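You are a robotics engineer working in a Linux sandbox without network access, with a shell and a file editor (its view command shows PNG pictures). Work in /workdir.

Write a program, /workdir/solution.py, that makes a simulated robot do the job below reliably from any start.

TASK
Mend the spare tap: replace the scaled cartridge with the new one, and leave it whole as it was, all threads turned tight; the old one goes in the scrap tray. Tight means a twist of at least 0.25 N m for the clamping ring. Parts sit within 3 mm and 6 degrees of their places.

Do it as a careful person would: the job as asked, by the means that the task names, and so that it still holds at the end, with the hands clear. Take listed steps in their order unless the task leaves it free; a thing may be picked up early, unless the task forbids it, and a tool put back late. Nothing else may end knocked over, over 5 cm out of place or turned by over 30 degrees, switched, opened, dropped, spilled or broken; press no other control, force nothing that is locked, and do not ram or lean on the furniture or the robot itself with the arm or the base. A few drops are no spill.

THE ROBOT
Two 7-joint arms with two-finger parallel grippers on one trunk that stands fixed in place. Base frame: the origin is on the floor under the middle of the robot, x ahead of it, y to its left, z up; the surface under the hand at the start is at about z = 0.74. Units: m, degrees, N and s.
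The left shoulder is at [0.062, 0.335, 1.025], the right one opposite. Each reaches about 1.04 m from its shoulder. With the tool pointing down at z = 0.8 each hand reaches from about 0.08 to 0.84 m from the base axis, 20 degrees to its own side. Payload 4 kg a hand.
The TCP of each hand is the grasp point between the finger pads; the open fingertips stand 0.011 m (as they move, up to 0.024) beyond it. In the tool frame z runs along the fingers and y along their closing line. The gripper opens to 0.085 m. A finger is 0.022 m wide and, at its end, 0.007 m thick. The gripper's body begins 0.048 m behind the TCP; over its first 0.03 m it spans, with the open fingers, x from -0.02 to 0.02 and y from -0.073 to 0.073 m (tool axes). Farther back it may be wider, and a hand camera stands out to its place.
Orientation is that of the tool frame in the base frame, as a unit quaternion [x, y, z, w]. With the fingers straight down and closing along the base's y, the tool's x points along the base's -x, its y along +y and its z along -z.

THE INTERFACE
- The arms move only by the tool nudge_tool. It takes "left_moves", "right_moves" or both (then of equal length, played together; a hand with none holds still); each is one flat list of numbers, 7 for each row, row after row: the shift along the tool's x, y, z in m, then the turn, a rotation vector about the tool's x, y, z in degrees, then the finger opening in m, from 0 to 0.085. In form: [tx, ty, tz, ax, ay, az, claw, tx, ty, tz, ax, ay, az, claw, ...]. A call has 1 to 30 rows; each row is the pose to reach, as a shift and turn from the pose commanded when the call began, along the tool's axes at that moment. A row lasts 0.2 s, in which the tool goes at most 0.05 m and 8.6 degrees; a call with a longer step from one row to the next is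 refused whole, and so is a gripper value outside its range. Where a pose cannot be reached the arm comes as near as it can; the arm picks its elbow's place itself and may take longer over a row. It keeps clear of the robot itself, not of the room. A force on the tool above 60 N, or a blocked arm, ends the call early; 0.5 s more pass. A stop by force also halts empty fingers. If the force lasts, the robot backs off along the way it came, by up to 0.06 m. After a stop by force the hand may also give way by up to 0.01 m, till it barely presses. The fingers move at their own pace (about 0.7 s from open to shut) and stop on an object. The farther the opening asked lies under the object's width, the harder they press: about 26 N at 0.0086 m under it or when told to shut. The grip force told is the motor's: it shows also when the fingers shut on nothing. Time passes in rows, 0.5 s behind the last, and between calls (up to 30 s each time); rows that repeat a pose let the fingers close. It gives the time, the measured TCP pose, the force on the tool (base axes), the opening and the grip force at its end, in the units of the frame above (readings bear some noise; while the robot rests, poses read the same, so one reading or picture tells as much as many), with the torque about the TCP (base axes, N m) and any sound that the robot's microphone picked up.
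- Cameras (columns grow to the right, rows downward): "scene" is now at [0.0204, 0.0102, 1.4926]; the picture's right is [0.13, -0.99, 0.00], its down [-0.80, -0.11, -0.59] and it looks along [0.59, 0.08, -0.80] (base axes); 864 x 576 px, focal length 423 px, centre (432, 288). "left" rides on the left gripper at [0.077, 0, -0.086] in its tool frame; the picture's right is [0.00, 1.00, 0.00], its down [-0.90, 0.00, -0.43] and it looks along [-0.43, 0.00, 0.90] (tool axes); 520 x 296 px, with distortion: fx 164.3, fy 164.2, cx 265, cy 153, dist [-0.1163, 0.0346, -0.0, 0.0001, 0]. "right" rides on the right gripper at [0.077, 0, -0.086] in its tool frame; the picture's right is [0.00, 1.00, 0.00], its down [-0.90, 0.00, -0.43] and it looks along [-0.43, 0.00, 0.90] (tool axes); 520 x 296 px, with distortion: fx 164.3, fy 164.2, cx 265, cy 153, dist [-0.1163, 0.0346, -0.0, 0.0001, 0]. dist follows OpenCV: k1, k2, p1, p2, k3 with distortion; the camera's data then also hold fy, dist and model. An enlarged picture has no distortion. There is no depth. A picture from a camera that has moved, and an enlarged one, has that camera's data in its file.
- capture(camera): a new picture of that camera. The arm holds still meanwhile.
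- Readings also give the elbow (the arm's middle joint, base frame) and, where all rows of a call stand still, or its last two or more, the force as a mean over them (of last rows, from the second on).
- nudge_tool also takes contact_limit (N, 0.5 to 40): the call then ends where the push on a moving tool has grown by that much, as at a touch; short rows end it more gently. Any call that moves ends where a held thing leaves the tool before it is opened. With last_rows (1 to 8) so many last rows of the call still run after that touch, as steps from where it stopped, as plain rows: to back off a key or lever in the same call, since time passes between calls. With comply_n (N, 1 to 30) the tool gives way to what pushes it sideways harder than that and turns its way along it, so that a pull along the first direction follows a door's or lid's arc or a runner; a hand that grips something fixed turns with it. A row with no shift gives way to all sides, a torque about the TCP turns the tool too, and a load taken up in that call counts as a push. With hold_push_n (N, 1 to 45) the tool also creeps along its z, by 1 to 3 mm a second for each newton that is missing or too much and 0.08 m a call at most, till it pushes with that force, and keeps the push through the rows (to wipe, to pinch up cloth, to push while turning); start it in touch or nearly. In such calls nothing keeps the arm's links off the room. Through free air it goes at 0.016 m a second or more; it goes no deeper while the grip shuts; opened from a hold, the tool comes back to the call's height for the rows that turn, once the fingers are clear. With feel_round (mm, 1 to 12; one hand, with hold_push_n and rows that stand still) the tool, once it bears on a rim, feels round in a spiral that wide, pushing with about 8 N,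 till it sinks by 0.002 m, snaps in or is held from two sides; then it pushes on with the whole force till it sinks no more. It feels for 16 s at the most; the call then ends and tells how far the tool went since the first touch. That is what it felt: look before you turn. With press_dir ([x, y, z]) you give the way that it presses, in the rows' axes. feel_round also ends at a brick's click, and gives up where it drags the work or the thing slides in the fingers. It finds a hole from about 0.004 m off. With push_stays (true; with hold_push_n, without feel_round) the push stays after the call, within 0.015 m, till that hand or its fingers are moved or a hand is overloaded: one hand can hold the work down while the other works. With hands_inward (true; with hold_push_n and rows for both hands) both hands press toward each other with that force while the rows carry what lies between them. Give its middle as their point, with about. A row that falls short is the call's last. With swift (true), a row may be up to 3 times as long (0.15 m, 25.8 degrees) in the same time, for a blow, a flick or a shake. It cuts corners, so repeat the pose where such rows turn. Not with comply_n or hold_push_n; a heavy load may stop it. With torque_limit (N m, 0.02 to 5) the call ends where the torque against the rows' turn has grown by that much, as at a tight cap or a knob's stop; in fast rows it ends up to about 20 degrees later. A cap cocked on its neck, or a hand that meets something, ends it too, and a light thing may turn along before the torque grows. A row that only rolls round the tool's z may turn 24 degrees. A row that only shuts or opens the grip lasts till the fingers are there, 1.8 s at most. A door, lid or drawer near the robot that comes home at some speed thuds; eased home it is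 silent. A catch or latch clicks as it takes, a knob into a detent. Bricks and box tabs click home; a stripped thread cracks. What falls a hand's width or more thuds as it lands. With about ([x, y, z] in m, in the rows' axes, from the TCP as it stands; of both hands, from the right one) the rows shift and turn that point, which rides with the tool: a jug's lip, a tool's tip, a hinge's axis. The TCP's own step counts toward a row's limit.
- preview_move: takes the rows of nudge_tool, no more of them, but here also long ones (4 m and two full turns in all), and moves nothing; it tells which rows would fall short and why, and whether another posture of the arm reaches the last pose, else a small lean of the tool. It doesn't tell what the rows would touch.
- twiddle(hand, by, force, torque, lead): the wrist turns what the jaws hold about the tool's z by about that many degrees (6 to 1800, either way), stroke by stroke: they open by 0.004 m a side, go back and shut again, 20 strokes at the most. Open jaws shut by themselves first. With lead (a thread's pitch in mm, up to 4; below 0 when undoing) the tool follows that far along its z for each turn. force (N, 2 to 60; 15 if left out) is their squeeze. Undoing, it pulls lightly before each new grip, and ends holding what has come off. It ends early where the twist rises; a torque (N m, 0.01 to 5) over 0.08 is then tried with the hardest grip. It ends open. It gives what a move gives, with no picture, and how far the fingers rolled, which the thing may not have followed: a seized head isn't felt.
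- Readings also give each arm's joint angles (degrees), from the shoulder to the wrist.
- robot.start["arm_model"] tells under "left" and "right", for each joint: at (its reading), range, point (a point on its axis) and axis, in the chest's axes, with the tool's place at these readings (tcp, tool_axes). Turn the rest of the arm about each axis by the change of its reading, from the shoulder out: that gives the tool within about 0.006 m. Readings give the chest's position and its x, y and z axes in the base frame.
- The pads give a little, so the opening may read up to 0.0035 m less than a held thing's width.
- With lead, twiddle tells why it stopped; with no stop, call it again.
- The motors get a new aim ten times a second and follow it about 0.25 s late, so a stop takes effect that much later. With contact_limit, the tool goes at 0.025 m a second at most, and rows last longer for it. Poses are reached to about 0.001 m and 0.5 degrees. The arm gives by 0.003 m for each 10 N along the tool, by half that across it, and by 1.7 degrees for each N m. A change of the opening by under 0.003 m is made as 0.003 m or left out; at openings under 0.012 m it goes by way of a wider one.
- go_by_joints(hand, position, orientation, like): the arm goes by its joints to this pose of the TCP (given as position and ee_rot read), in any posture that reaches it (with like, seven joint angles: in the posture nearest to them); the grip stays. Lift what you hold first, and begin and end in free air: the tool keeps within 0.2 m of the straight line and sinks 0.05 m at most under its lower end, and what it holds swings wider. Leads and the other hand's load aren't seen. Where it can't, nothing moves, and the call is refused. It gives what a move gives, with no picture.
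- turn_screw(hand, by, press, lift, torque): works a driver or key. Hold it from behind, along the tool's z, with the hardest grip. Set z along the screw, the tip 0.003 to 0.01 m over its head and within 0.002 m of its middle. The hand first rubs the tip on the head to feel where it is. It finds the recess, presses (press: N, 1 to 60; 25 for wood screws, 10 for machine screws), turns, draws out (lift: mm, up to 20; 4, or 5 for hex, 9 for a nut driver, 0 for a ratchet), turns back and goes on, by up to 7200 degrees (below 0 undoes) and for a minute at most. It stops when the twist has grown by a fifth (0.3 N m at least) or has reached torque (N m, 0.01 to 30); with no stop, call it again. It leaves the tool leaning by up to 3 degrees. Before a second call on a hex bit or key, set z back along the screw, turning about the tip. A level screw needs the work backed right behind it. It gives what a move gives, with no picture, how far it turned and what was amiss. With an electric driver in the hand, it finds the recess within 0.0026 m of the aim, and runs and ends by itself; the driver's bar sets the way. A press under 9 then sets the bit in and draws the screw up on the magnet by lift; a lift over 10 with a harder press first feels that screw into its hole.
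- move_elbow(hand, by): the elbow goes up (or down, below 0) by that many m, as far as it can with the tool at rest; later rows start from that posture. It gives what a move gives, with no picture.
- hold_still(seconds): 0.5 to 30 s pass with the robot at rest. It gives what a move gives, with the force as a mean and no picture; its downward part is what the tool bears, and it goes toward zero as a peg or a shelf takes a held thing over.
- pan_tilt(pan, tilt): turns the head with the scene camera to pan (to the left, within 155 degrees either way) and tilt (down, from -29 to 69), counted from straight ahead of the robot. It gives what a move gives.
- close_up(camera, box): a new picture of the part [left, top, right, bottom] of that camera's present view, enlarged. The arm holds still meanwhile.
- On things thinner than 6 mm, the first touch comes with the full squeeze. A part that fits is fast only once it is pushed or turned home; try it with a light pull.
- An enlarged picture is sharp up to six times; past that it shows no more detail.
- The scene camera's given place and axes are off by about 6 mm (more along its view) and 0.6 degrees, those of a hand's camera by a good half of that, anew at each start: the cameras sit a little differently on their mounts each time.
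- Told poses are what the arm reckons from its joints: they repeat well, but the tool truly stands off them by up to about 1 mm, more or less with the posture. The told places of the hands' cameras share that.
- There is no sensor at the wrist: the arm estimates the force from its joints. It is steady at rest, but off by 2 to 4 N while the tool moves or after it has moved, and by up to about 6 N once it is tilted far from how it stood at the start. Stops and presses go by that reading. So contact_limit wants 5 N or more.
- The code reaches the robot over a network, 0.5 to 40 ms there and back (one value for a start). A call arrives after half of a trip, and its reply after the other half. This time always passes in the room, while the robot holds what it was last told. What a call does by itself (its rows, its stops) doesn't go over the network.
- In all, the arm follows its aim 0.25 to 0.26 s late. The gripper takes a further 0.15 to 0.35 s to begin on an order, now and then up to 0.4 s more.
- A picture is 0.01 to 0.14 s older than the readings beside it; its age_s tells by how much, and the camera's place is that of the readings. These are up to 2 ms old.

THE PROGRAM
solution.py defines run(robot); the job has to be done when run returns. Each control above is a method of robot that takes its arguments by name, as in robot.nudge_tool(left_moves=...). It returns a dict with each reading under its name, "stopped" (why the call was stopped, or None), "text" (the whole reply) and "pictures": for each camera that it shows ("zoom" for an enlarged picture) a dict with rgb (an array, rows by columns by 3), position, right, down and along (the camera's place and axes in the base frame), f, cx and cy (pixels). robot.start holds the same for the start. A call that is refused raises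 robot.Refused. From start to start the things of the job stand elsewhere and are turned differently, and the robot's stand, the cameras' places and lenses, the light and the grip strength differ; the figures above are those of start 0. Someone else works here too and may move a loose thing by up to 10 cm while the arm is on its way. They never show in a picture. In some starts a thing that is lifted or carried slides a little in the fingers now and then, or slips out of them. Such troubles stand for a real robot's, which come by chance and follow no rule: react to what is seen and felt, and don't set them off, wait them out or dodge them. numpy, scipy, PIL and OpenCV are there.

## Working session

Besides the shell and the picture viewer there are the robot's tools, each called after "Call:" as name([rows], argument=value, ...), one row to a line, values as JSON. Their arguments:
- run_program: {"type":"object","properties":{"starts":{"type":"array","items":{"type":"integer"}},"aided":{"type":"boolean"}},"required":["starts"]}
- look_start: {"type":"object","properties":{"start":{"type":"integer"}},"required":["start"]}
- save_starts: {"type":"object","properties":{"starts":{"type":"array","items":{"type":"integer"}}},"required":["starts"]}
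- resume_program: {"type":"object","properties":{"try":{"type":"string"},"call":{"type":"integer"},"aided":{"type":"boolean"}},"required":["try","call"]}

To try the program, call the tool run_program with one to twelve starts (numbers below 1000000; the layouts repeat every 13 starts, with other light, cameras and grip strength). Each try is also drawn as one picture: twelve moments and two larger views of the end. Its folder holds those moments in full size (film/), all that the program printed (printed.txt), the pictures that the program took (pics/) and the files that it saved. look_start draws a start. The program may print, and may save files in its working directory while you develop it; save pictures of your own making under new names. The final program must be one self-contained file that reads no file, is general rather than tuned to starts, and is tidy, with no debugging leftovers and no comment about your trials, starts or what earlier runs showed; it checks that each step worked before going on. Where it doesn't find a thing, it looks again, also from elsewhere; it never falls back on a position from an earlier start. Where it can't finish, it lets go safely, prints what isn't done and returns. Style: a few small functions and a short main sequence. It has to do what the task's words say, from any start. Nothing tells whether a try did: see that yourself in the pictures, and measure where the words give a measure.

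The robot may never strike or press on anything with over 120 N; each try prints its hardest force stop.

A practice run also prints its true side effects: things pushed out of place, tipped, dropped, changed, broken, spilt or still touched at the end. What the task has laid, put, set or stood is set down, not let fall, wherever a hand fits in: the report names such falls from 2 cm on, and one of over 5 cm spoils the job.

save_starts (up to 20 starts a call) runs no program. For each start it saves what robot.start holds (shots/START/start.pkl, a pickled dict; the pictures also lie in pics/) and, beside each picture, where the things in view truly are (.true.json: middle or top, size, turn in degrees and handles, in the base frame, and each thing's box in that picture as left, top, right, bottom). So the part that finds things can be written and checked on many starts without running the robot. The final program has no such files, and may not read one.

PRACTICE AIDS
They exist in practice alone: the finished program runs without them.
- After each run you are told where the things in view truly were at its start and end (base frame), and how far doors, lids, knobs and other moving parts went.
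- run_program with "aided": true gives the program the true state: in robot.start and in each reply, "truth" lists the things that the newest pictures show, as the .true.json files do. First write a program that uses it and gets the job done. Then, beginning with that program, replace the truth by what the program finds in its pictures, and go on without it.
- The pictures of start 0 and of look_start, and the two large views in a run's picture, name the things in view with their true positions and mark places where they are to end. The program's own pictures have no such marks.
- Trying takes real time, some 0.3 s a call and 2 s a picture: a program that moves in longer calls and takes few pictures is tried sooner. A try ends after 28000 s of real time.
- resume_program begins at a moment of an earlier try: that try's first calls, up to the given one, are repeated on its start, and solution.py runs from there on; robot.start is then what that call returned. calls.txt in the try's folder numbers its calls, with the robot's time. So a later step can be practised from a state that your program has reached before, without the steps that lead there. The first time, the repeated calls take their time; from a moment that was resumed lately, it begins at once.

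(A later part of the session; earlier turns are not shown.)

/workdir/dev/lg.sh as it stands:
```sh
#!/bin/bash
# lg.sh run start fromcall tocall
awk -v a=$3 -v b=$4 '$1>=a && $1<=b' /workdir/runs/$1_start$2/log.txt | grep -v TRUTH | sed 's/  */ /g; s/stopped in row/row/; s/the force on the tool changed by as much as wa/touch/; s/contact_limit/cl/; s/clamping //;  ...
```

View /workdir/runs/044_start70/film.png

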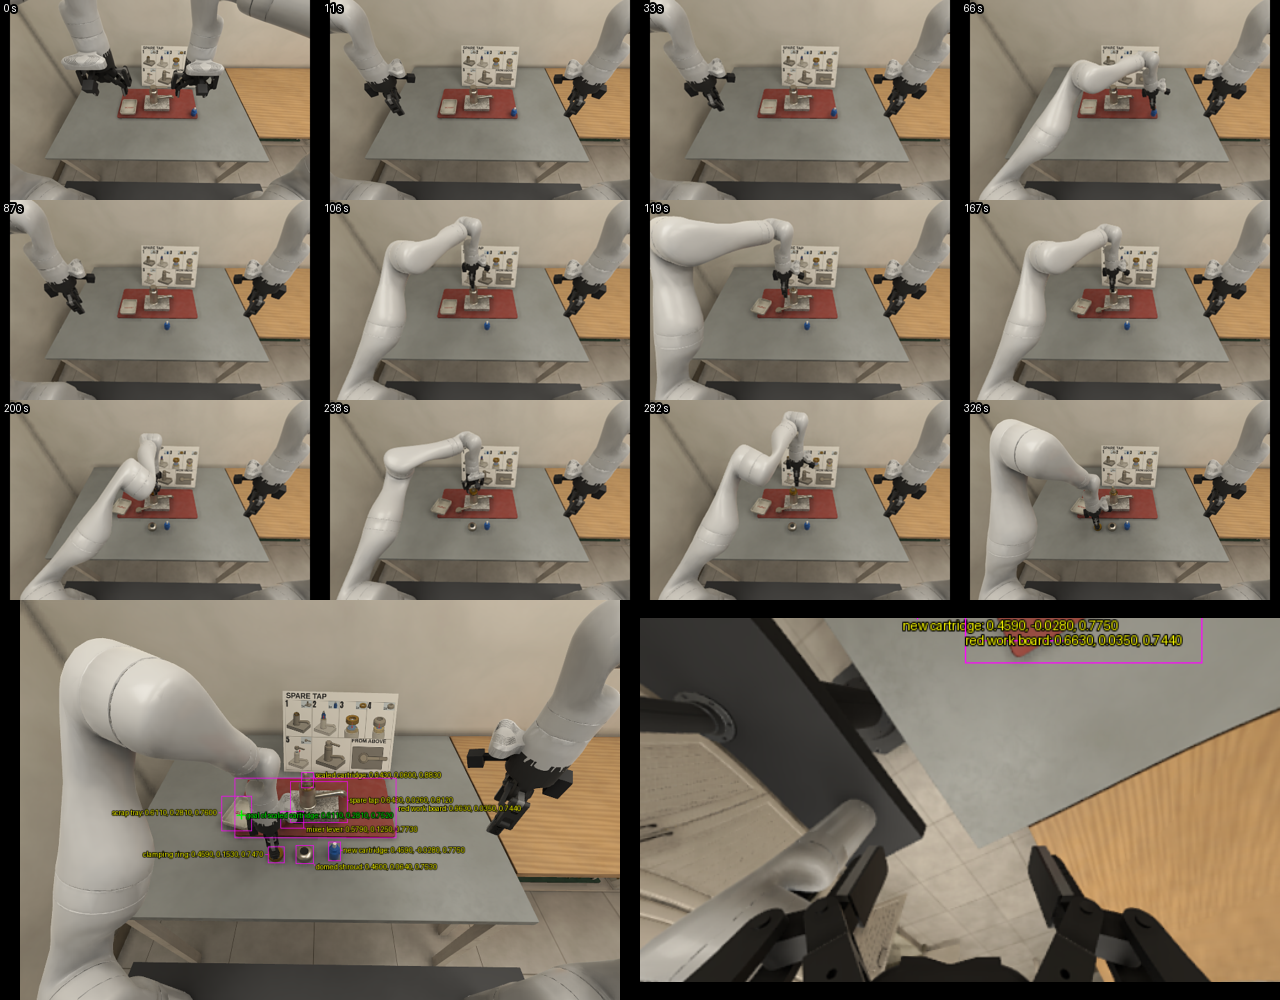

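```bash
cd /workdir/dev && sed -i 's/^CATCH, WHERE, STOP = .*/CATCH, WHERE, STOP = 0, "", ""/' ../src/z_dev.py && python3 build.py; cp -r ../src /tmp/src_045
```

```text
1736 lines
```

Call:
run_program(starts=[76,77,78,79,80,81,82,83,84,85,86,87], aided=true)

```text
start 76: the program ran to its end; ended at 452 s after 266 calls; force stops 0; side effects: none; picture: runs/045_start76/film.png
truly, at the start (base frame, m): new cartridge middle [0.537, 0.003, 0.783], turned 162.0 degrees; domed shroud middle [0.643, 0.01, 0.878], turned 0.0 degrees; mixer lever middle [0.643, -0.023, 0.905], turned 0.0 degrees; tap scrap top [0.608, 0.18, 0.752], turned -90.0 degrees; scrap tray middle [0.608, 0.18, 0.76], turned -90.0 degrees; spare tap middle [0.643, -0.024, 0.812], turned 0.0 degrees; red work board middle [0.663, -0.015, 0.744], turned -90.0 degrees
truly, at the end (base frame, m): new cartridge middle [0.643, 0.009, 0.875], turned -1.0 degrees; domed shroud middle [0.643, 0.01, 0.878], turned 0.0 degrees; mixer lever middle [0.642, -0.023, 0.905], turned -2.0 degrees; scaled cartridge middle [0.607, 0.179, 0.787], turned 0.0 degrees; tap scrap top [0.608, 0.18, 0.752], turned -90.0 degrees; scrap tray middle [0.608, 0.18, 0.76], turned -90.0 degrees
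The tap is mended.
 266  451.7 END real 602

start 77: the program ran to its end; ended at 483 s after 281 calls; force stops 0; side effects: none; picture: runs/045_start77/film.png
truly, at the start (base frame, m): new cartridge middle [0.512, -0.236, 0.757], turned -85.0 degrees; domed shroud middle [0.693, -0.09, 0.878], turned 0.0 degrees; mixer lever middle [0.693, -0.123, 0.905], turned 0.0 degrees; tap scrap top [0.658, 0.08, 0.752], turned -90.0 degrees; scrap tray middle [0.658, 0.08, 0.76], turned -90.0 degrees
truly, at the end (base frame, m): new cartridge middle [0.693, -0.092, 0.875], turned -1.0 degrees; domed shroud middle [0.693, -0.09, 0.878], turned -2.0 degrees; mixer lever middle [0.693, -0.123, 0.905], turned 0.0 degrees; scaled cartridge middle [0.647, 0.071, 0.787], turned 0.0 degrees; tap scrap top [0.658, 0.08, 0.752], turned -90.0 degrees
The tap is mended.
 281  483.3 END real 606

start 78: the program ran to its end; ended at 616 s after 357 calls; force stops 0; side effects: none; picture: runs/045_start78/film.png
truly, at the start (base frame, m): new cartridge middle [0.471, -0.118, 0.757], turned 95.0 degrees; domed shroud middle [0.643, 0.06, 0.878], turned 0.0 degrees; mixer lever middle [0.643, 0.027, 0.905], turned 0.0 degrees; tap scrap top [0.608, 0.23, 0.752], turned -90.0 degrees; spare tap middle [0.643, 0.026, 0.812], turned 0.0 degrees
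truly, at the end (base frame, m): new cartridge middle [0.644, 0.059, 0.875], turned -1.0 degrees; domed shroud middle [0.644, 0.06, 0.878], turned 0.0 degrees; mixer lever middle [0.643, 0.027, 0.905], turned 0.0 degrees; scaled cartridge middle [0.609, 0.23, 0.787], turned 0.0 degrees; tap scrap top [0.608, 0.23, 0.752], turned -90.0 degrees; scrap tray middle [0.608, 0.23, 0.76], turned -90.0 degrees
Trying again: the new cartridge slipped out of the hand.
  36   71.0 MISHAP the new cartridge slipped out of the hand
Trying again: the lever sat askew in the hand.
 297  507.9 MISHAP the lever sat askew in the hand
Trying again: the lever slipped out of the hand.
 322  555.4 MISHAP the lever slipped out of the hand
The tap is mended.
 357  615.7 END real 760

start 79: the program ran to its end; ended at 558 s after 331 calls; force stops 0; side effects: none; picture: runs/045_start79/film.png
truly, at the start (base frame, m): new cartridge middle [0.416, 0.019, 0.756], turned -92.0 degrees; domed shroud middle [0.593, 0.06, 0.878], turned 0.0 degrees; mixer lever middle [0.593, 0.027, 0.905], turned 0.0 degrees; tap scrap top [0.558, 0.23, 0.752], turned -90.0 degrees; spare tap middle [0.593, 0.026, 0.812], turned 0.0 degrees; red work board middle [0.613, 0.035, 0.744], turned -90.0 degrees
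truly, at the end (base frame, m): new cartridge middle [0.594, 0.059, 0.875], turned -1.0 degrees; domed shroud middle [0.594, 0.06, 0.878], turned 0.0 degrees; mixer lever middle [0.594, 0.027, 0.905], turned 1.0 degrees; scaled cartridge middle [0.559, 0.228, 0.787], turned 0.0 degrees; tap scrap top [0.559, 0.23, 0.752], turned -90.0 degrees; scrap tray middle [0.559, 0.23, 0.76], turned -90.0 degrees
Trying again: the new cartridge sat askew in the hand.
 175  330.5 MISHAP the new cartridge sat askew in the hand
The tap is mended.
 331  557.5 END real 712

start 80: the program ran to its end; ended at 417 s after 249 calls; force stops 0; side effects: none; picture: runs/045_start80/film.png
truly, at the start (base frame, m): new cartridge middle [0.562, -0.29, 0.783], turned 83.0 degrees; domed shroud middle [0.643, -0.04, 0.878], turned 0.0 degrees; mixer lever middle [0.643, -0.073, 0.905], turned 0.0 degrees; tap scrap top [0.608, 0.13, 0.752], turned -90.0 degrees; scrap tray middle [0.608, 0.13, 0.76], turned -90.0 degrees; spare tap middle [0.643, -0.074, 0.812], turned 0.0 degrees; red work board middle [0.663, -0.065, 0.744], turned -90.0 degrees
truly, at the end (base frame, m): new cartridge middle [0.644, -0.041, 0.875], turned 1.0 degrees; domed shroud middle [0.643, -0.04, 0.878], turned -1.0 degrees; mixer lever middle [0.643, -0.073, 0.905], turned -1.0 degrees; scaled cartridge middle [0.602, 0.125, 0.787], turned 0.0 degrees; tap scrap top [0.608, 0.13, 0.752], turned -90.0 degrees
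The tap is mended.
 249  417.4 END real 531

start 81: the program ran to its end; ended at 422 s after 258 calls; force stops 0; side effects: none; picture: runs/045_start81/film.png
truly, at the start (base frame, m): new cartridge middle [0.542, -0.283, 0.783], turned 144.0 degrees; domed shroud middle [0.643, -0.04, 0.878], turned 0.0 degrees; mixer lever middle [0.643, -0.073, 0.905], turned 0.0 degrees; tap scrap top [0.608, 0.13, 0.752], turned -90.0 degrees
truly, at the end (base frame, m): new cartridge middle [0.642, -0.041, 0.875], turned 1.0 degrees; domed shroud middle [0.642, -0.04, 0.878], turned 1.0 degrees; mixer lever middle [0.642, -0.073, 0.905], turned 0.0 degrees; scaled cartridge middle [0.603, 0.128, 0.787], turned 0.0 degrees; tap scrap top [0.608, 0.13, 0.752], turned -90.0 degrees
The tap is mended.
 258  422.2 END real 567

start 82: the program ran to its end; ended at 515 s after 308 calls; force stops 0; side effects: none; picture: runs/045_start82/film.png
truly, at the start (base frame, m): new cartridge middle [0.402, -0.01, 0.759], turned 101.0 degrees; domed shroud middle [0.593, 0.06, 0.878], turned 0.0 degrees; mixer lever middle [0.593, 0.027, 0.905], turned 0.0 degrees; tap scrap top [0.558, 0.23, 0.752], turned -90.0 degrees
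truly, at the end (base frame, m): new cartridge middle [0.593, 0.06, 0.875], turned -1.0 degrees; domed shroud middle [0.593, 0.061, 0.878], turned 0.0 degrees; mixer lever middle [0.593, 0.028, 0.905], turned 1.0 degrees; scaled cartridge middle [0.557, 0.229, 0.787], turned 0.0 degrees; tap scrap top [0.558, 0.231, 0.752], turned -90.0 degrees; scrap tray middle [0.558, 0.231, 0.76], turned -90.0 degrees
The tap is mended.
 308  515.4 END real 683

start 83: the program ran to its end; ended at 463 s after 265 calls; force stops 0; side effects: none; picture: runs/045_start83/film.png
truly, at the start (base frame, m): new cartridge middle [0.556, -0.203, 0.783], turned -40.0 degrees; domed shroud middle [0.643, 0.06, 0.878], turned 0.0 degrees; mixer lever middle [0.643, 0.027, 0.905], turned 0.0 degrees; tap scrap top [0.608, 0.23, 0.752], turned -90.0 degrees; scrap tray middle [0.608, 0.23, 0.76], turned -90.0 degrees; spare tap middle [0.643, 0.026, 0.812], turned 0.0 degrees
truly, at the end (base frame, m): new cartridge middle [0.642, 0.058, 0.875], turned 0.0 degrees; domed shroud middle [0.643, 0.06, 0.878], turned 0.0 degrees; mixer lever middle [0.643, 0.027, 0.905], turned 1.0 degrees; scaled cartridge middle [0.608, 0.232, 0.787], turned 0.0 degrees; tap scrap top [0.608, 0.23, 0.752], turned -90.0 degrees; scrap tray middle [0.608, 0.23, 0.76], turned -90.0 degrees
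The tap is mended.
 265  463.4 END real 623

start 84: the program ran to its end; ended at 441 s after 273 calls; force stops 0; side effects: none; picture: runs/045_start84/film.png
truly, at the start (base frame, m): new cartridge middle [0.503, -0.302, 0.783], turned -9.0 degrees; domed shroud middle [0.593, -0.09, 0.878], turned 0.0 degrees; mixer lever middle [0.593, -0.123, 0.905], turned 0.0 degrees; tap scrap top [0.558, 0.08, 0.752], turned -90.0 degrees; spare tap middle [0.593, -0.123, 0.812], turned 0.0 degrees; red work board middle [0.613, -0.115, 0.744], turned -90.0 degrees; scrap tray middle [0.558, 0.08, 0.76], turned -90.0 degrees
truly, at the end (base frame, m): new cartridge middle [0.593, -0.091, 0.875], turned 0.0 degrees; domed shroud middle [0.593, -0.09, 0.878], turned 0.0 degrees; mixer lever middle [0.593, -0.123, 0.905], turned 0.0 degrees; scaled cartridge middle [0.559, 0.078, 0.787], turned 0.0 degrees; tap scrap top [0.558, 0.08, 0.752], turned -90.0 degrees; spare tap middle [0.593, -0.123, 0.812], turned 0.0 degrees
The tap is mended.
 273  440.9 END real 578

start 85: the program ran to its end; ended at 638 s after 363 calls; force stops 1, the hardest at 60 N; side effects: none; picture: runs/045_start85/film.png
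truly, at the start (base frame, m): new cartridge middle [0.543, -0.159, 0.783], turned 144.0 degrees; domed shroud middle [0.643, 0.01, 0.878], turned 0.0 degrees; mixer lever middle [0.643, -0.023, 0.905], turned 0.0 degrees; tap scrap top [0.608, 0.18, 0.752], turned -90.0 degrees
truly, at the end (base frame, m): new cartridge middle [0.645, 0.008, 0.875], turned 0.0 degrees; domed shroud middle [0.644, 0.01, 0.878], turned -5.0 degrees; mixer lever middle [0.644, -0.023, 0.905], turned 0.0 degrees; scaled cartridge middle [0.61, 0.179, 0.787], turned 0.0 degrees; tap scrap top [0.609, 0.18, 0.752], turned -90.0 degrees; scrap tray middle [0.609, 0.18, 0.76], turned -90.0 degrees
Trying again: the clamping ring is not where it was.
 140  260.3 MISHAP the clamping ring is not where it was
Trying again: the clamping ring slipped out of the hand.
 184  350.4 MISHAP the clamping ring slipped out of the hand
Trying again: the clamping ring slipped out of the hand.
 205  390.8 MISHAP the clamping ring slipped out of the hand
Trying again: the shroud slipped out of the hand.
 308  550.3 MISHAP the shroud slipped out of the hand
The tap is mended.
 363  638.0 END real 706

start 86: the program ran to its end; ended at 528 s after 308 calls; force stops 0; side effects: none; picture: runs/045_start86/film.png
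truly, at the start (base frame, m): new cartridge middle [0.611, -0.227, 0.783], turned -87.0 degrees; domed shroud middle [0.643, 0.01, 0.878], turned 0.0 degrees; mixer lever middle [0.643, -0.023, 0.905], turned 0.0 degrees; tap scrap top [0.608, 0.18, 0.752], turned -90.0 degrees; spare tap middle [0.643, -0.024, 0.812], turned 0.0 degrees
truly, at the end (base frame, m): new cartridge middle [0.643, 0.009, 0.875], turned 0.0 degrees; domed shroud middle [0.643, 0.011, 0.878], turned 0.0 degrees; mixer lever middle [0.642, -0.022, 0.905], turned -1.0 degrees; scaled cartridge middle [0.607, 0.18, 0.787], turned 0.0 degrees; tap scrap top [0.608, 0.18, 0.752], turned -90.0 degrees; scrap tray middle [0.608, 0.18, 0.76], turned -90.0 degrees
Trying again: the new cartridge slipped out of the hand.
  39   78.5 MISHAP the new cartridge slipped out of the hand
The tap is mended.
 308  527.6 END real 637

start 87: the program ran to its end; ended at 516 s after 301 calls; force stops 0; side effects: none; picture: runs/045_start87/film.png
truly, at the start (base frame, m): new cartridge middle [0.541, -0.154, 0.783], turned -12.0 degrees; domed shroud middle [0.643, 0.06, 0.878], turned 0.0 degrees; mixer lever middle [0.643, 0.027, 0.905], turned 0.0 degrees; tap scrap top [0.608, 0.23, 0.752], turned -90.0 degrees; spare tap middle [0.643, 0.027, 0.812], turned 0.0 degrees
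truly, at the end (base frame, m): new cartridge middle [0.643, 0.059, 0.875], turned 0.0 degrees; domed shroud middle [0.643, 0.06, 0.878], turned 1.0 degrees; mixer lever middle [0.643, 0.027, 0.905], turned 0.0 degrees; scaled cartridge middle [0.608, 0.23, 0.787], turned 0.0 degrees; tap scrap top [0.608, 0.23, 0.752], turned -90.0 degrees; scrap tray middle [0.608, 0.23, 0.76], turned -90.0 degrees
Trying again: the lever sat askew in the hand.
 242  407.6 MISHAP the lever sat askew in the hand
Trying again: the lever sat askew in the hand.
 266  455.2 MISHAP the lever sat askew in the hand
The tap is mended.
 301  516.4 END real 621
```

```bash
cd /workdir/dev; for s in 78 79 87; do grep -B4 "askew" ../runs/045_start$s/log.txt >/dev/null; grep -B1 -A1 " HOLD " ../runs/045_start$s/log.txt | grep -v "tap match\|^--" | sed 's/  */ /g' | cut -c1-200; echo; done; grep -n "force\|blocked" ../runs/045_start85/log.txt | grep -v "as much as" | cut -c1-260
```

```text
 168 325.7 FIT 34 new cartridge match=0.55 col=0.68 p=[0.6435 0.0614 0.8853] h=-90.0 tilt=1.0 TRUE [0.644, 0.06, 0.922] yaw 0.0 tilt 0 err=[-0.2 -0.1 -1.3]
 168 325.7 HOLD new cartridge shift [0.4 0. 4.1] turn [ 0. -0.8 -0. ] now [-0. 0.1 80.7]
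 183 350.7 FIT 38 clamping ring match=0.66 col=1.00 p=[0.6431 0.0611 0.9247] h=60.5 tilt=0.0 TRUE [0.643, 0.06, 0.933] yaw -9.0 tilt 1 err=[ 0.1 1.1 -0.8]
 183 350.7 HOLD clamping ring shift [-0.2 1.1 0.8] turn [ 0. -0.2 0.1] now [ 0.3 1. 24.7]
 273 468.9 FIT 46 shroud match=0.59 col=0.98 p=[0.6436 0.0616 0.9244] h=-89.8 tilt=1.1 TRUE [0.644, 0.061, 0.938] yaw 0.0 tilt 0 err=[-0.4 0.4 -0.3]
 273 468.9 HOLD shroud shift [-0.6 0.2 0.1] turn [ 0. -1.1 -0.1] now [-0.8 0.1 23. ]
 293 498.6 FIT 50 lever match=0.56 col=1.00 p=[0.6421 0.0632 0.9237] h=-89.8 tilt=6.8 TRUE [0.642, 0.028, 0.935] yaw 0.0 tilt 4 err=[0.1 2.4 1. ]
 293 498.6 HOLD lever shift [-2.5 0.2 1.7] turn [-0. -7. -0.3] now [-2. 0.1 26.3]
 317 547.1 FIT 62 lever match=0.53 col=1.00 p=[0.6449 0.0643 0.9229] h=-90.7 tilt=8.9 TRUE [0.645, 0.028, 0.937] yaw 0.0 tilt 0 err=[-0. 3.2 -1.9]
 317 547.1 HOLD lever shift [-3.9 0. 0.9] turn [ 0.1 -8.8 0.7] now [-4. 0.1 24.2]
 342 593.4 FIT 74 lever match=0.55 col=1.00 p=[0.6438 0.0611 0.9235] h=-89.9 tilt=1.9 TRUE [0.644, 0.027, 0.937] yaw 0.0 tilt 0 err=[-0.1 2. -0.8]
 342 593.4 HOLD lever shift [-0.4 0.2 0.9] turn [ 0. -1.6 0. ] now [-0.9 0.4 24.6]

 171 320.5 FIT 33 new cartridge match=0.45 col=0.68 p=[0.602 0.0583 0.8868] h=-88.7 tilt=11.4 TRUE [0.595, 0.058, 0.926] yaw 0.0 tilt 0 err=[ 3.4 -1.2 -5.7]
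 171 320.5 HOLD new cartridge shift [7.7 0.7 3.1] turn [ 0.3 11.4 -1.5] now [ 8. 0.5 79.9]
 198 369.6 FIT 41 new cartridge match=0.56 col=0.68 p=[0.5932 0.0585 0.8876] h=-89.6 tilt=1.1 TRUE [0.594, 0.058, 0.924] yaw 0.0 tilt 0 err=[-0.4 -1. -1. ]
 198 369.6 HOLD new cartridge shift [-0. 0.9 0.7] turn [ 0.2 -0.9 -0.5] now [ 1. 1. 77.4]
 213 394.7 FIT 45 clamping ring match=0.67 col=1.00 p=[0.5937 0.0578 0.9274] h=59.8 tilt=0.5 TRUE [0.593, 0.057, 0.936] yaw -66.0 tilt 0 err=[ 0.6 0.8 -1.1]
 213 394.7 HOLD clamping ring shift [ 0.1 -0.2 0.6] turn [ 0. -0.3 0.1] now [ 0.2 -0.2 23.9]
 296 507.3 FIT 53 shroud match=0.63 col=0.94 p=[0.5962 0.0601 0.9236] h=-90.1 tilt=1.1 TRUE [0.596, 0.06, 0.937] yaw 0.0 tilt 0 err=[ 0.2 -0.1 -0. ]
 296 507.3 HOLD shroud shift [ 0.2 -0.2 -0. ] turn [ 0. -0.8 0.1] now [-0.2 -0.1 22.4]
 316 536.1 FIT 57 lever match=0.63 col=1.00 p=[0.5957 0.059 0.9235] h=-91.3 tilt=0.9 TRUE [0.595, 0.026, 0.937] yaw 0.0 tilt 0 err=[ 0.7 1. -0.7]
 316 536.1 HOLD lever shift [-0. -0.1 0.8] turn [-0. -0.8 0.9] now [-0.2 0. 24.8]

 124 232.0 FIT 22 new cartridge match=0.60 col=0.65 p=[0.6435 0.0604 0.8897] h=-89.8 tilt=0.8 TRUE [0.643, 0.058, 0.926] yaw 0.0 tilt 0 err=[ 0.5 0.7 -0.9]
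 124 232.0 HOLD new cartridge shift [0.1 0.1 0.1] turn [-0.1 -0.6 -0.2] now [-0.8 0. 77.5]
 139 255.7 FIT 26 clamping ring match=0.59 col=1.00 p=[0.6439 0.062 0.9261] h=59.5 tilt=0.4 TRUE [0.644, 0.062, 0.934] yaw -19.0 tilt 0 err=[-0.1 -0.1 -0.4]
 139 255.7 HOLD clamping ring shift [-0.5 0.1 0.1] turn [ 0. -0.3 0. ] now [-0.5 0.3 23. ]
 218 368.8 FIT 34 shroud match=0.60 col=0.95 p=[0.6416 0.0622 0.926 ] h=-90.3 tilt=1.0 TRUE [0.642, 0.062, 0.94] yaw 0.0 tilt 1 err=[-0.4 0. -0.6]
 218 368.8 HOLD shroud shift [-0.1 0.4 0.3] turn [ 0.1 -1.1 0.2] now [ 0.2 0.3 22.6]
 238 398.4 FIT 38 lever match=0.55 col=1.00 p=[0.6416 0.0638 0.9247] h=-90.5 tilt=8.8 TRUE [0.641, 0.028, 0.939] yaw 0.0 tilt 0 err=[ 0.5 2.7 -2.1]
 238 398.4 HOLD lever shift [-2.9 0.2 1.4] turn [ 0.1 -8.6 0.4] now [-3.1 0.1 24.1]
 262 445.9 FIT 50 lever match=0.49 col=1.00 p=[0.6425 0.0625 0.9235] h=-89.4 tilt=8.0 TRUE [0.642, 0.027, 0.938] yaw 0.0 tilt 0 err=[ 0.5 2.5 -2.2]
 262 445.9 HOLD lever shift [-2.9 0.2 1.2] turn [-0.1 -8. -0.6] now [-2.5 0.2 25.2]
 286 494.1 FIT 62 lever match=0.58 col=1.00 p=[0.6427 0.0622 0.9241] h=-90.1 tilt=1.6 TRUE [0.642, 0.028, 0.938] yaw -1.0 tilt 0 err=[ 0.7 2.2 -1.1]
 286 494.1 HOLD lever shift [-0.6 0.1 0.6] turn [ 0. -1.5 -0.1] now [-0.6 0.2 24. ]

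51:  48   97.5    l p=[0.4601 0.1064 0.7771] h=-89.8 tilt=0.1 err=[ 0.2  1.  22.3] F=[-0.6, -1.6, -0.3] Tz=0.15 w=0.0536 wr=58 q56=3,35 {'contact_limit': 6} ['stops so far: 1, the hardest at 60 N', 'stopped in row 6 (left hand): the force on the tool passed it
```

```bash
cd /workdir/dev; W=230 ./lg.sh 045 85 138 232 | grep -v "FIT .* match=-*0.[0123]"
```

```text
 138 259.3 l p=[ 0.46 -0.1349 0.8045] h=-89.7 tilt=0.1 err=[-0.2 -0.8 0.8] F=[0.0, -0.6, 1.2] Tz=-0.08 w=0.068 wr=43 q56=-4,60 ['stops so far: 1, the hardest at 60 N']
 140 260.3 MISHAP the ring is not where it was
 141 266.4 l p=[0.3602 0.3311 1.0849] h=-60.3 tilt=0.2 err=[ 0.2 1.1 -0.1] F=[-0.5, -1.3, -1.5] Tz=-0.09 w=0.068 wr=60 q56=1,80 ['stops so far: 1, the hardest at 60 N']
 142 266.4 CHANGE [ 0.4144 -0.213 0.7556] 0.76
 143 269.0 r p=[ 0.3759 -0.279 0.9751] h=60.1 tilt=0.1 err=[-0.2 0.3 -0.5] F=[1.6, 1.5, 0.9] Tz=0.2 w=0.0853 wr=-53 q56=-1,60 ['stops so far: 1, the hardest at 60 N']
 146 272.9 r p=[ 0.4144 -0.1055 0.9753] h=89.8 tilt=0.0 err=[ 0. 0.4 -0.3] F=[-0.5, 0.2, 0.7] Tz=0.05 w=0.0853 wr=-57 q56=1,64 ['stops so far: 1, the hardest at 60 N']
 149 276.8 r p=[ 0.5081 -0.1593 0.9752] h=30.0 tilt=0.1 err=[ 0.9 0.1 -0.4] F=[0.6, -0.1, 1.3] Tz=-0.15 w=0.0853 wr=-15 q56=-6,68 ['stops so far: 1, the hardest at 60 N']
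 151 277.8 FIT 25 ring match=0.72 col=1.00 p=[ 0.4185 -0.2218 0.7406] h=89.6 tilt=0.0 TRUE [0.418, -0.222, 0.747] yaw 52.0 tilt 0 err=[0.5 0.2 1.1]
 151 277.8 FIT 26 ring match=0.80 col=1.00 p=[ 0.4182 -0.2225 0.739 ] h=-90.8 tilt=1.4 TRUE [0.418, -0.222, 0.747] yaw 52.0 tilt 0 err=[ 0.2 -0.4 -0.5]
 151 277.8 FIT 29 ring match=0.45 col=0.88 p=[ 0.4184 -0.222 0.7556] h=-90.3 tilt=180.0 TRUE [0.418, -0.222, 0.747] yaw 52.0 tilt 0 err=[0.4 0. 1.1]
 151 277.8 FIT 30 ring match=0.52 col=0.87 p=[ 0.4184 -0.2221 0.7542] h=89.5 tilt=177.6 TRUE [0.418, -0.222, 0.747] yaw 52.0 tilt 0 err=[ 0.3 -0.4 -0.3]
 151 277.8 FOUND ring views 3 at [ 0.4144 -0.213 0.7556] match 0.85 [ 0.4185 -0.2218 0.7481] tilt 0 TRUE [0.418, -0.222, 0.747] tilt 0
 152 285.3 r p=[ 0.3598 -0.3304 1.0849] h=59.6 tilt=0.3 err=[-0.2 -0.4 -0.1] F=[1.8, 1.1, 0.1] Tz=-0.06 w=0.0853 wr=-60 q56=0,81 ['stops so far: 1, the hardest at 60 N']
 153 291.5 l p=[ 0.4236 -0.2088 0.8066] h=-105.4 tilt=14.9 err=[ 1.5 -0.2 0.2] F=[-1.3, -1.5, 1.6] Tz=0.23 w=0.068 wr=63 q56=-13,49 ['stops so far: 1, the hardest at 60 N']
 155 292.6 FIT 31 ring match=0.57 col=1.00 p=[ 0.4188 -0.2223 0.7406] h=89.9 tilt=0.0 TRUE [0.418, -0.222, 0.747] yaw 52.0 tilt 0 err=[ 0.8 -0.3 1.1]
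 155 292.6 FIT 32 ring match=0.65 col=1.00 p=[ 0.419 -0.2215 0.739 ] h=-90.2 tilt=2.0 TRUE [0.418, -0.222, 0.747] yaw 52.0 tilt 0 err=[ 0.9 0.2 -0.5]
 156 293.8 l p=[ 0.4217 -0.2109 0.8006] h=-104.9 tilt=14.9 err=[-0.3 -0.5 -1. ] F=[0.4, -0.5, 1.1] Tz=-0.02 w=0.068 wr=62 q56=-13,48 ['stops so far: 1, the hardest at 60 N']
 157 296.2 l p=[ 0.4202 -0.2194 0.7681] h=-104.8 tilt=14.9 err=[ 0.5 -0.2 0.3] F=[-0.7, -0.9, 2.8] Tz=0.21 w=0.068 wr=63 q56=-14,46 {'cl': 8} ['stops so far: 1, the hardest at 60 N']
 158 298.0 l p=[ 0.4201 -0.2194 0.7681] h=-105.2 tilt=14.9 err= F=[-0.9, -0.9, 1.4] Tz=0.16 w=0.0472 wr=63 q56=-14,46 ['stops so far: 1, the hardest at 60 N']
 159 300.9 l p=[ 0.4229 -0.2076 0.8118] h=-105.2 tilt=14.9 err=[-0.2 0.6 0.2] F=[-1.0, -1.8, -1.1] Tz=-0.25 w=0.0472 wr=63 q56=-13,50 {'cl': 10} ['stops so far: 1, the hardest at 60 N']
 160 303.0 l p=[ 0.4588 -0.1313 0.7972] h=-75.3 tilt=15.0 err=[-0.2 0.1 -0.9] F=[-0.5, -0.7, -0.9] Tz=0.16 w=0.0472 wr=46 q56=-21,36 ['stops so far: 1, the hardest at 60 N']
 161 305.7 l p=[ 0.46 -0.132 0.768] h=-74.9 tilt=15.1 err=[ 1. -0.6 7.9] F=[-1.9, -1.5, 1.6] Tz=-0.05 w=0.0472 wr=47 q56=-22,32 {'cl': 6} ['stops so far: 1, the hardest at 60 N', 'row 10 (left hand): touchs asked; the commanded ']
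 161 305.7 set down ring high -0.0001
 162 307.0 l p=[ 0.4592 -0.1321 0.7679] h=-74.9 tilt=15.1 err= F=[-0.4, -1.8, 0.7] Tz=-0.13 w=0.0677 wr=47 q56=-22,32 ['stops so far: 1, the hardest at 60 N']
 163 308.0 l p=[ 0.4561 -0.1198 0.8106] h=-74.9 tilt=15.1 err=[ 0. 1. -0.7] F=[-3.2, -2.3, -1.7] Tz=0.15 w=0.0677 wr=46 q56=-20,36 ['stops so far: 1, the hardest at 60 N']
 164 313.6 l p=[0.3609 0.3297 1.0855] h=-60.1 tilt=0.3 err=[ 0.9 -0.3 0.5] F=[-2.4, -1.6, 0.9] Tz=-0.19 w=0.0677 wr=60 q56=1,81 ['stops so far: 1, the hardest at 60 N']
 165 313.6 CHANGE [ 0.4556 -0.1282 0.7556] 0.75
 166 318.9 l p=[ 0.4557 -0.0522 0.9743] h=-89.7 tilt=0.5 err=[ 0.1 0.1 -1.3] F=[-2.2, -1.3, 0.9] Tz=-0.04 w=0.0853 wr=50 q56=-6,76 ['stops so far: 1, the hardest at 60 N']
 169 322.8 l p=[ 0.3617 -0.1822 0.9744] h=-150.5 tilt=0.2 err=[-0.5 -0.1 -1.2] F=[-1.1, -0.2, -0.8] Tz=-0.12 w=0.0853 wr=88 q56=5,81 ['stops so far: 1, the hardest at 60 N']
 172 329.7 l p=[ 0.5485 -0.0734 0.975 ] h=30.2 tilt=0.2 err=[-0.4 0.9 -0.6] F=[-2.1, -0.7, 1.2] Tz=-0.06 w=0.0853 wr=-59 q56=-24,90 ['stops so far: 1, the hardest at 60 N']
 174 330.8 FIT 33 ring match=0.71 col=1.00 p=[ 0.4602 -0.1351 0.7406] h=119.9 tilt=0.0 TRUE [0.46, -0.135, 0.747] yaw 83.0 tilt 0 err=[ 0.2 -0.1 1.1]
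 174 330.8 FIT 34 ring match=0.79 col=1.00 p=[ 0.4602 -0.1353 0.7394] h=120.3 tilt=0.7 TRUE [0.46, -0.135, 0.747] yaw 83.0 tilt 0 err=[ 0.2 -0.2 -0.1]
 174 330.8 FIT 37 ring match=0.47 col=0.88 p=[ 0.4603 -0.1351 0.7556] h=-59.8 tilt=180.0 TRUE [0.46, -0.135, 0.747] yaw 83.0 tilt 0 err=[ 0.3 -0.1 1.1]
 174 330.8 FIT 38 ring match=0.51 col=0.85 p=[ 0.4603 -0.1352 0.7546] h=120.3 tilt=179.8 TRUE [0.46, -0.135, 0.747] yaw 83.0 tilt 0 err=[ 0.2 -0.2 0.1]
 174 330.8 FOUND ring views 3 at [ 0.4556 -0.1282 0.7556] match 0.84 [ 0.4602 -0.1351 0.7481] tilt 0 TRUE [0.46, -0.135, 0.747] tilt 0
 175 339.2 l p=[ 0.4606 -0.1348 0.8037] h=-90.0 tilt=0.2 err=[ 0.4 0.3 -0. ] F=[-1.3, -0.8, 1.3] Tz=-0.05 w=0.0684 wr=44 q56=-5,60 ['stops so far: 1, the hardest at 60 N']
 177 340.3 FIT 39 ring match=0.83 col=1.00 p=[ 0.4602 -0.1352 0.7406] h=119.6 tilt=0.0 TRUE [0.46, -0.135, 0.747] yaw 83.0 tilt 0 err=[ 0.2 -0.2 1.1]
 177 340.3 FIT 40 ring match=0.85 col=1.00 p=[ 0.4602 -0.1351 0.7402] h=-60.2 tilt=0.8 TRUE [0.46, -0.135, 0.747] yaw 83.0 tilt 0 err=[ 0.2 -0. 0.7]
 178 341.5 l p=[ 0.4603 -0.1348 0.7983] h=-90.4 tilt=0.3 err=[ 0.1 0.4 -0.4] F=[-1.5, 0.4, -0.2] Tz=0.16 w=0.0684 wr=44 q56=-5,59 ['stops so far: 1, the hardest at 60 N']
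 179 343.9 l p=[ 0.4599 -0.1352 0.7637] h=-90.3 tilt=0.2 err=[-0.3 0. -0. ] F=[-1.4, -1.6, 1.7] Tz=0.19 w=0.0684 wr=44 q56=-5,56 {'cl': 8} ['stops so far: 1, the hardest at 60 N']
 180 345.5 l p=[ 0.46 -0.1353 0.7641] h=-90.3 tilt=0.2 err= F=[-1.5, -1.3, 1.4] Tz=0.18 w=0.0476 wr=44 q56=-5,56 ['stops so far: 1, the hardest at 60 N']
 181 347.2 l p=[ 0.4872 -0.1139 0.8127] h=-90.5 tilt=0.3 err=[-156.7 -123.2 -138.4] F=[-1.1, -1.5, -1.4] Tz=-0.22 w=0.0348 wr=48 q56=-5,62 ['stops so far: 1, the hardest at 60 N', 'row 5 (left hand): the held thing left the tool; 
 182 347.9 l p=[ 0.4872 -0.1139 0.8127] h=-90.5 tilt=0.4 err= F=[-1.3, -0.9, 0.2] Tz=-0.2 w=0.0 wr=48 q56=-5,62 ['stops so far: 1, the hardest at 60 N']
 183 349.5 l p=[ 0.4872 -0.1139 0.8128] h=-90.5 tilt=0.3 err= F=[-1.3, -0.9, 0.3] Tz=-0.21 w=0.0684 wr=48 q56=-5,62 ['stops so far: 1, the hardest at 60 N']
 184 350.4 l p=[ 0.4874 -0.1134 0.8581] h=-90.5 tilt=0.3 err=[0.3 0.7 0.3] F=[-1.1, 0.1, -0.5] Tz=-0.13 w=0.0684 wr=47 q56=-5,67 ['stops so far: 1, the hardest at 60 N']
 184 350.4 MISHAP the ring slipped out of the hand
 185 355.8 l p=[0.3604 0.3295 1.0851] h=-59.9 tilt=0.1 err=[ 0.4 -0.5 0.1] F=[-1.1, -2.7, -0.4] Tz=-0.15 w=0.0684 wr=59 q56=1,81 ['stops so far: 1, the hardest at 60 N']
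 186 355.8 CHANGE [ 0.4527 -0.1288 0.7556] 0.76
 187 361.3 l p=[ 0.4518 -0.0539 0.9753] h=-90.3 tilt=0.2 err=[-0.9 -1. -0.3] F=[-0.4, -0.5, 0.6] Tz=0.1 w=0.0853 wr=49 q56=-4,75 ['stops so far: 1, the hardest at 60 N']
 190 365.1 l p=[ 0.3593 -0.1825 0.9748] h=-149.7 tilt=0.2 err=[-0.1 0.2 -0.8] F=[-1.8, 0.2, -0.4] Tz=-0.02 w=0.0853 wr=86 q56=6,81 ['stops so far: 1, the hardest at 60 N']
 193 371.3 l p=[ 0.5612 -0.1292 0.9758] h=-0.0 tilt=0.1 err=[ 0.7 -0.4 0.2] F=[-2.0, -1.1, -0.2] Tz=-0.16 w=0.0853 wr=-40 q56=-16,102 ['stops so far: 1, the hardest at 60 N']
 195 372.3 FIT 41 ring match=0.61 col=1.00 p=[ 0.4569 -0.1356 0.7406] h=118.9 tilt=0.0 TRUE [0.457, -0.136, 0.747] yaw 85.0 tilt 0 err=[-0.1 0.4 1.1]
 195 372.3 FIT 42 ring match=0.79 col=1.00 p=[ 0.4569 -0.1355 0.7387] h=118.5 tilt=0.1 TRUE [0.457, -0.136, 0.747] yaw 85.0 tilt 0 err=[-0. 0.5 -0.8]
 195 372.3 FIT 45 ring match=0.42 col=0.91 p=[ 0.4568 -0.1356 0.7556] h=-60.8 tilt=180.0 TRUE [0.457, -0.136, 0.747] yaw 85.0 tilt 0 err=[-0.2 0.4 1.1]
 195 372.3 FIT 46 ring match=0.50 col=0.88 p=[ 0.457 -0.1356 0.754 ] h=-60.9 tilt=179.7 TRUE [0.457, -0.136, 0.747] yaw 85.0 tilt 0 err=[-0. 0.4 -0.5]
 195 372.3 FOUND ring views 3 at [ 0.4527 -0.1288 0.7556] match 0.84 [ 0.4569 -0.1356 0.7481] tilt 0 TRUE [0.457, -0.136, 0.747] tilt 0
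 196 379.7 l p=[ 0.4573 -0.1357 0.8031] h=-91.1 tilt=0.1 err=[ 0.4 -0.1 -0.6] F=[-2.3, -1.6, 1.2] Tz=0.16 w=0.0684 wr=43 q56=-2,60 ['stops so far: 1, the hardest at 60 N']
 198 380.7 FIT 47 ring match=0.58 col=1.00 p=[ 0.4569 -0.1359 0.7406] h=119.8 tilt=0.0 TRUE [0.457, -0.136, 0.747] yaw 85.0 tilt 0 err=[-0.1 0.1 1.1]
 198 380.7 FIT 48 ring match=0.63 col=1.00 p=[ 0.457 -0.1358 0.7402] h=119.3 tilt=0.8 TRUE [0.457, -0.136, 0.747] yaw 85.0 tilt 0 err=[-0.1 0.3 0.7]
 199 382.0 l p=[ 0.4563 -0.1366 0.7986] h=-90.3 tilt=0.3 err=[-0.6 -0.7 -0.1] F=[-1.0, -1.0, 0.9] Tz=-0.01 w=0.0684 wr=42 q56=-2,60 ['stops so far: 1, the hardest at 60 N']
 200 384.3 l p=[ 0.4572 -0.1359 0.7629] h=-90.3 tilt=0.2 err=[ 0.3 0. -0.8] F=[-1.2, -0.2, 0.2] Tz=0.02 w=0.0684 wr=42 q56=-2,55 {'cl': 8} ['stops so far: 1, the hardest at 60 N']
 201 386.0 l p=[ 0.4571 -0.1358 0.7631] h=-90.3 tilt=0.3 err= F=[-1.7, -0.6, 1.4] Tz=0.01 w=0.0476 wr=42 q56=-2,55 ['stops so far: 1, the hardest at 60 N']
 202 387.6 l p=[ 0.4804 -0.1169 0.8087] h=-90.4 tilt=0.2 err=[-163.5 -126.5 -141.4] F=[-1.5, -1.4, 0.3] Tz=-0.17 w=0.0328 wr=45 q56=-2,60 ['stops so far: 1, the hardest at 60 N', 'row 5 (left hand): the held thing left the tool; t
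 203 388.4 l p=[ 0.4805 -0.1166 0.8084] h=-90.3 tilt=0.1 err= F=[-1.3, -1.1, 1.1] Tz=-0.09 w=0.0 wr=45 q56=-2,60 ['stops so far: 1, the hardest at 60 N']
 204 389.9 l p=[ 0.4806 -0.1166 0.8084] h=-90.3 tilt=0.1 err= F=[-1.2, -1.3, 1.3] Tz=-0.09 w=0.0684 wr=45 q56=-2,60 ['stops so far: 1, the hardest at 60 N']
 205 390.8 l p=[ 0.48 -0.1165 0.8536] h=-90.3 tilt=0.1 err=[-0.5 0. 0.2] F=[-1.4, -0.9, -0.7] Tz=-0.16 w=0.0684 wr=44 q56=-1,66 ['stops so far: 1, the hardest at 60 N']
 205 390.8 MISHAP the ring slipped out of the hand
 206 396.3 l p=[0.3607 0.3304 1.0841] h=-60.1 tilt=0.3 err=[ 0.7 0.4 -0.9] F=[-1.9, -0.5, 0.0] Tz=0.06 w=0.0684 wr=60 q56=0,80 ['stops so far: 1, the hardest at 60 N']
 207 396.3 CHANGE [ 0.4683 -0.1269 0.7556] 0.75
 208 402.0 l p=[ 0.4687 -0.0507 0.9747] h=-89.8 tilt=0.5 err=[ 0.4 0.3 -0.9] F=[-1.9, -1.6, 0.2] Tz=-0.11 w=0.0853 wr=47 q56=-0,77 ['stops so far: 1, the hardest at 60 N']
 211 405.9 l p=[ 0.3743 -0.1812 0.975 ] h=-150.2 tilt=0.4 err=[-0.6 -0.4 -0.6] F=[-1.3, 1.1, -0.1] Tz=-0.08 w=0.0853 wr=87 q56=9,81 ['stops so far: 1, the hardest at 60 N']
 214 412.8 l p=[ 0.5612 -0.0722 0.9763] h=29.9 tilt=0.2 err=[-0.4 0.9 0.7] F=[-1.7, -0.5, 0.4] Tz=0.02 w=0.0853 wr=-61 q56=-18,91 ['stops so far: 1, the hardest at 60 N']
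 216 413.8 FIT 49 ring match=0.65 col=1.00 p=[ 0.4707 -0.1327 0.7406] h=120.8 tilt=0.0 TRUE [0.47, -0.133, 0.747] yaw 93.0 tilt 0 err=[0.7 0.3 1.1]
 216 413.8 FIT 50 ring match=0.78 col=1.00 p=[ 0.4706 -0.133 0.7389] h=120.8 tilt=0.8 TRUE [0.47, -0.133, 0.747] yaw 93.0 tilt 0 err=[ 0.6 0.1 -0.6]
 216 413.8 FIT 53 ring match=0.45 col=0.89 p=[ 0.4707 -0.1327 0.7556] h=-59.7 tilt=180.0 TRUE [0.47, -0.133, 0.747] yaw 93.0 tilt 0 err=[0.7 0.3 1.1]
 216 413.8 FIT 54 ring match=0.50 col=0.86 p=[ 0.4707 -0.1328 0.7541] h=-59.7 tilt=179.8 TRUE [0.47, -0.133, 0.747] yaw 93.0 tilt 0 err=[ 0.6 0.2 -0.4]
 216 413.8 FOUND ring views 3 at [ 0.4683 -0.1269 0.7556] match 0.83 [ 0.4707 -0.1327 0.7481] tilt 0 TRUE [0.47, -0.133, 0.747] tilt 0
 217 421.5 l p=[ 0.4712 -0.1334 0.8029] h=-88.8 tilt=0.4 err=[ 0.5 -0.7 -0.8] F=[-1.1, -1.3, 0.6] Tz=-0.01 w=0.0684 wr=40 q56=2,60 ['stops so far: 1, the hardest at 60 N']
 219 422.5 FIT 55 ring match=0.84 col=1.00 p=[ 0.4705 -0.1333 0.7406] h=120.7 tilt=0.0 TRUE [0.47, -0.133, 0.747] yaw 93.0 tilt 0 err=[ 0.5 -0.3 1.1]
 219 422.5 FIT 56 ring match=0.85 col=1.00 p=[ 0.4706 -0.1332 0.7403] h=121.3 tilt=0.9 TRUE [0.47, -0.133, 0.747] yaw 93.0 tilt 0 err=[ 0.6 -0.1 0.8]
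 220 423.7 l p=[ 0.4709 -0.1339 0.7988] h=-89.4 tilt=0.1 err=[ 0.4 -0.6 0.1] F=[-1.2, -0.1, 0.7] Tz=0.09 w=0.068 wr=40 q56=1,61 ['stops so far: 1, the hardest at 60 N']
 221 426.1 l p=[ 0.4705 -0.1329 0.7633] h=-89.7 tilt=0.3 err=[-0. 0.4 -0.4] F=[-2.2, -0.6, 0.9] Tz=0.08 w=0.0684 wr=41 q56=0,57 {'cl': 8} ['stops so far: 1, the hardest at 60 N']
 222 427.9 l p=[ 0.4706 -0.1331 0.7635] h=-89.7 tilt=0.2 err= F=[-1.7, -0.5, 1.0] Tz=0.07 w=0.0472 wr=41 q56=0,57 ['stops so far: 1, the hardest at 60 N']
 223 432.1 l p=[0.6429 0.0106 0.9506] h=-89.7 tilt=0.3 err=[-1. 1. 0.1] F=[-1.0, -0.1, 0.1] Tz=-0.03 w=0.0472 wr=61 q56=2,91 ['stops so far: 1, the hardest at 60 N']
 225 433.1 FIT 57 ring match=0.59 col=1.00 p=[0.643 0.0108 0.9268] h=120.6 tilt=0.0 TRUE [0.643, 0.011, 0.935] yaw 93.0 tilt 0 err=[ 0. -0.2 -0.7]
 225 433.1 HOLD ring shift [-0.6 -0.2 1.2] turn [0. 0. 0.] now [-0.4 -0.3 24.1]
 225 433.1 FIT 58 tap match=0.59 col=0.76 p=[0.6437 0.0098 0.7486] h=-90.0 tilt=0.0 TRUE [0.643, -0.024, 0.812] yaw 0.0 tilt 0 err=[0.7 0.8 0.6]
 226 434.6 l p=[0.6443 0.009 0.9139] h=-89.7 tilt=0.2 err=[ 0.8 -0.4 0.2] F=[-1.2, -1.9, 0.3] Tz=-0.16 w=0.0472 wr=60 q56=2,85 ['stops so far: 1, the hardest at 60 N']
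 227 435.3 l p=[0.643 0.0095 0.9087] h=-89.7 tilt=0.2 err=[-0.5 0.1 0. ] F=[-1.9, -0.7, -0.9] Tz=-0.12 w=0.0472 wr=60 q56=2,84 ['stops so far: 1, the hardest at 60 N']
 228 436.0 l p=[0.6441 0.0103 0.9046] h=-89.7 tilt=0.3 err=[ 0.6 0.9 -1.1] F=[-1.3, -0.9, 0.3] Tz=0.13 w=0.0472 wr=60 q56=2,83 ['stops so far: 1, the hardest at 60 N']
 229 437.6 l p=[0.6433 0.0099 0.8942] h=-89.7 tilt=0.3 err=[-0.2 0.5 6.5] F=[-1.0, -1.2, 1.1] Tz=0.06 w=0.0472 wr=60 q56=2,82 {'cl': 6} ['stops so far: 1, the hardest at 60 N', 'row 5 (left hand): touchs asked; the commanded p']
 229 437.6 put_on ring high 0.0035 off [-0.0002 0.0005]
 229 437.6 put_on ring high 0.0035 off [-0.0002 0.0005]
 230 438.9 l p=[0.6432 0.009 0.894 ] h=-89.7 tilt=0.3 err= F=[-0.9, -0.8, 0.6] Tz=0.14 w=0.0616 wr=60 q56=2,82 ['stops so far: 1, the hardest at 60 N']
 231 443.0 l p=[0.6429 0.009 0.894 ] h=125.9 tilt=0.1 err= F=[-1.2, -0.1, 0.3] Tz=0.07 w=0.0616 wr=-135 q56=-52,92 ['stops so far: 1, the hardest at 60 N']
```

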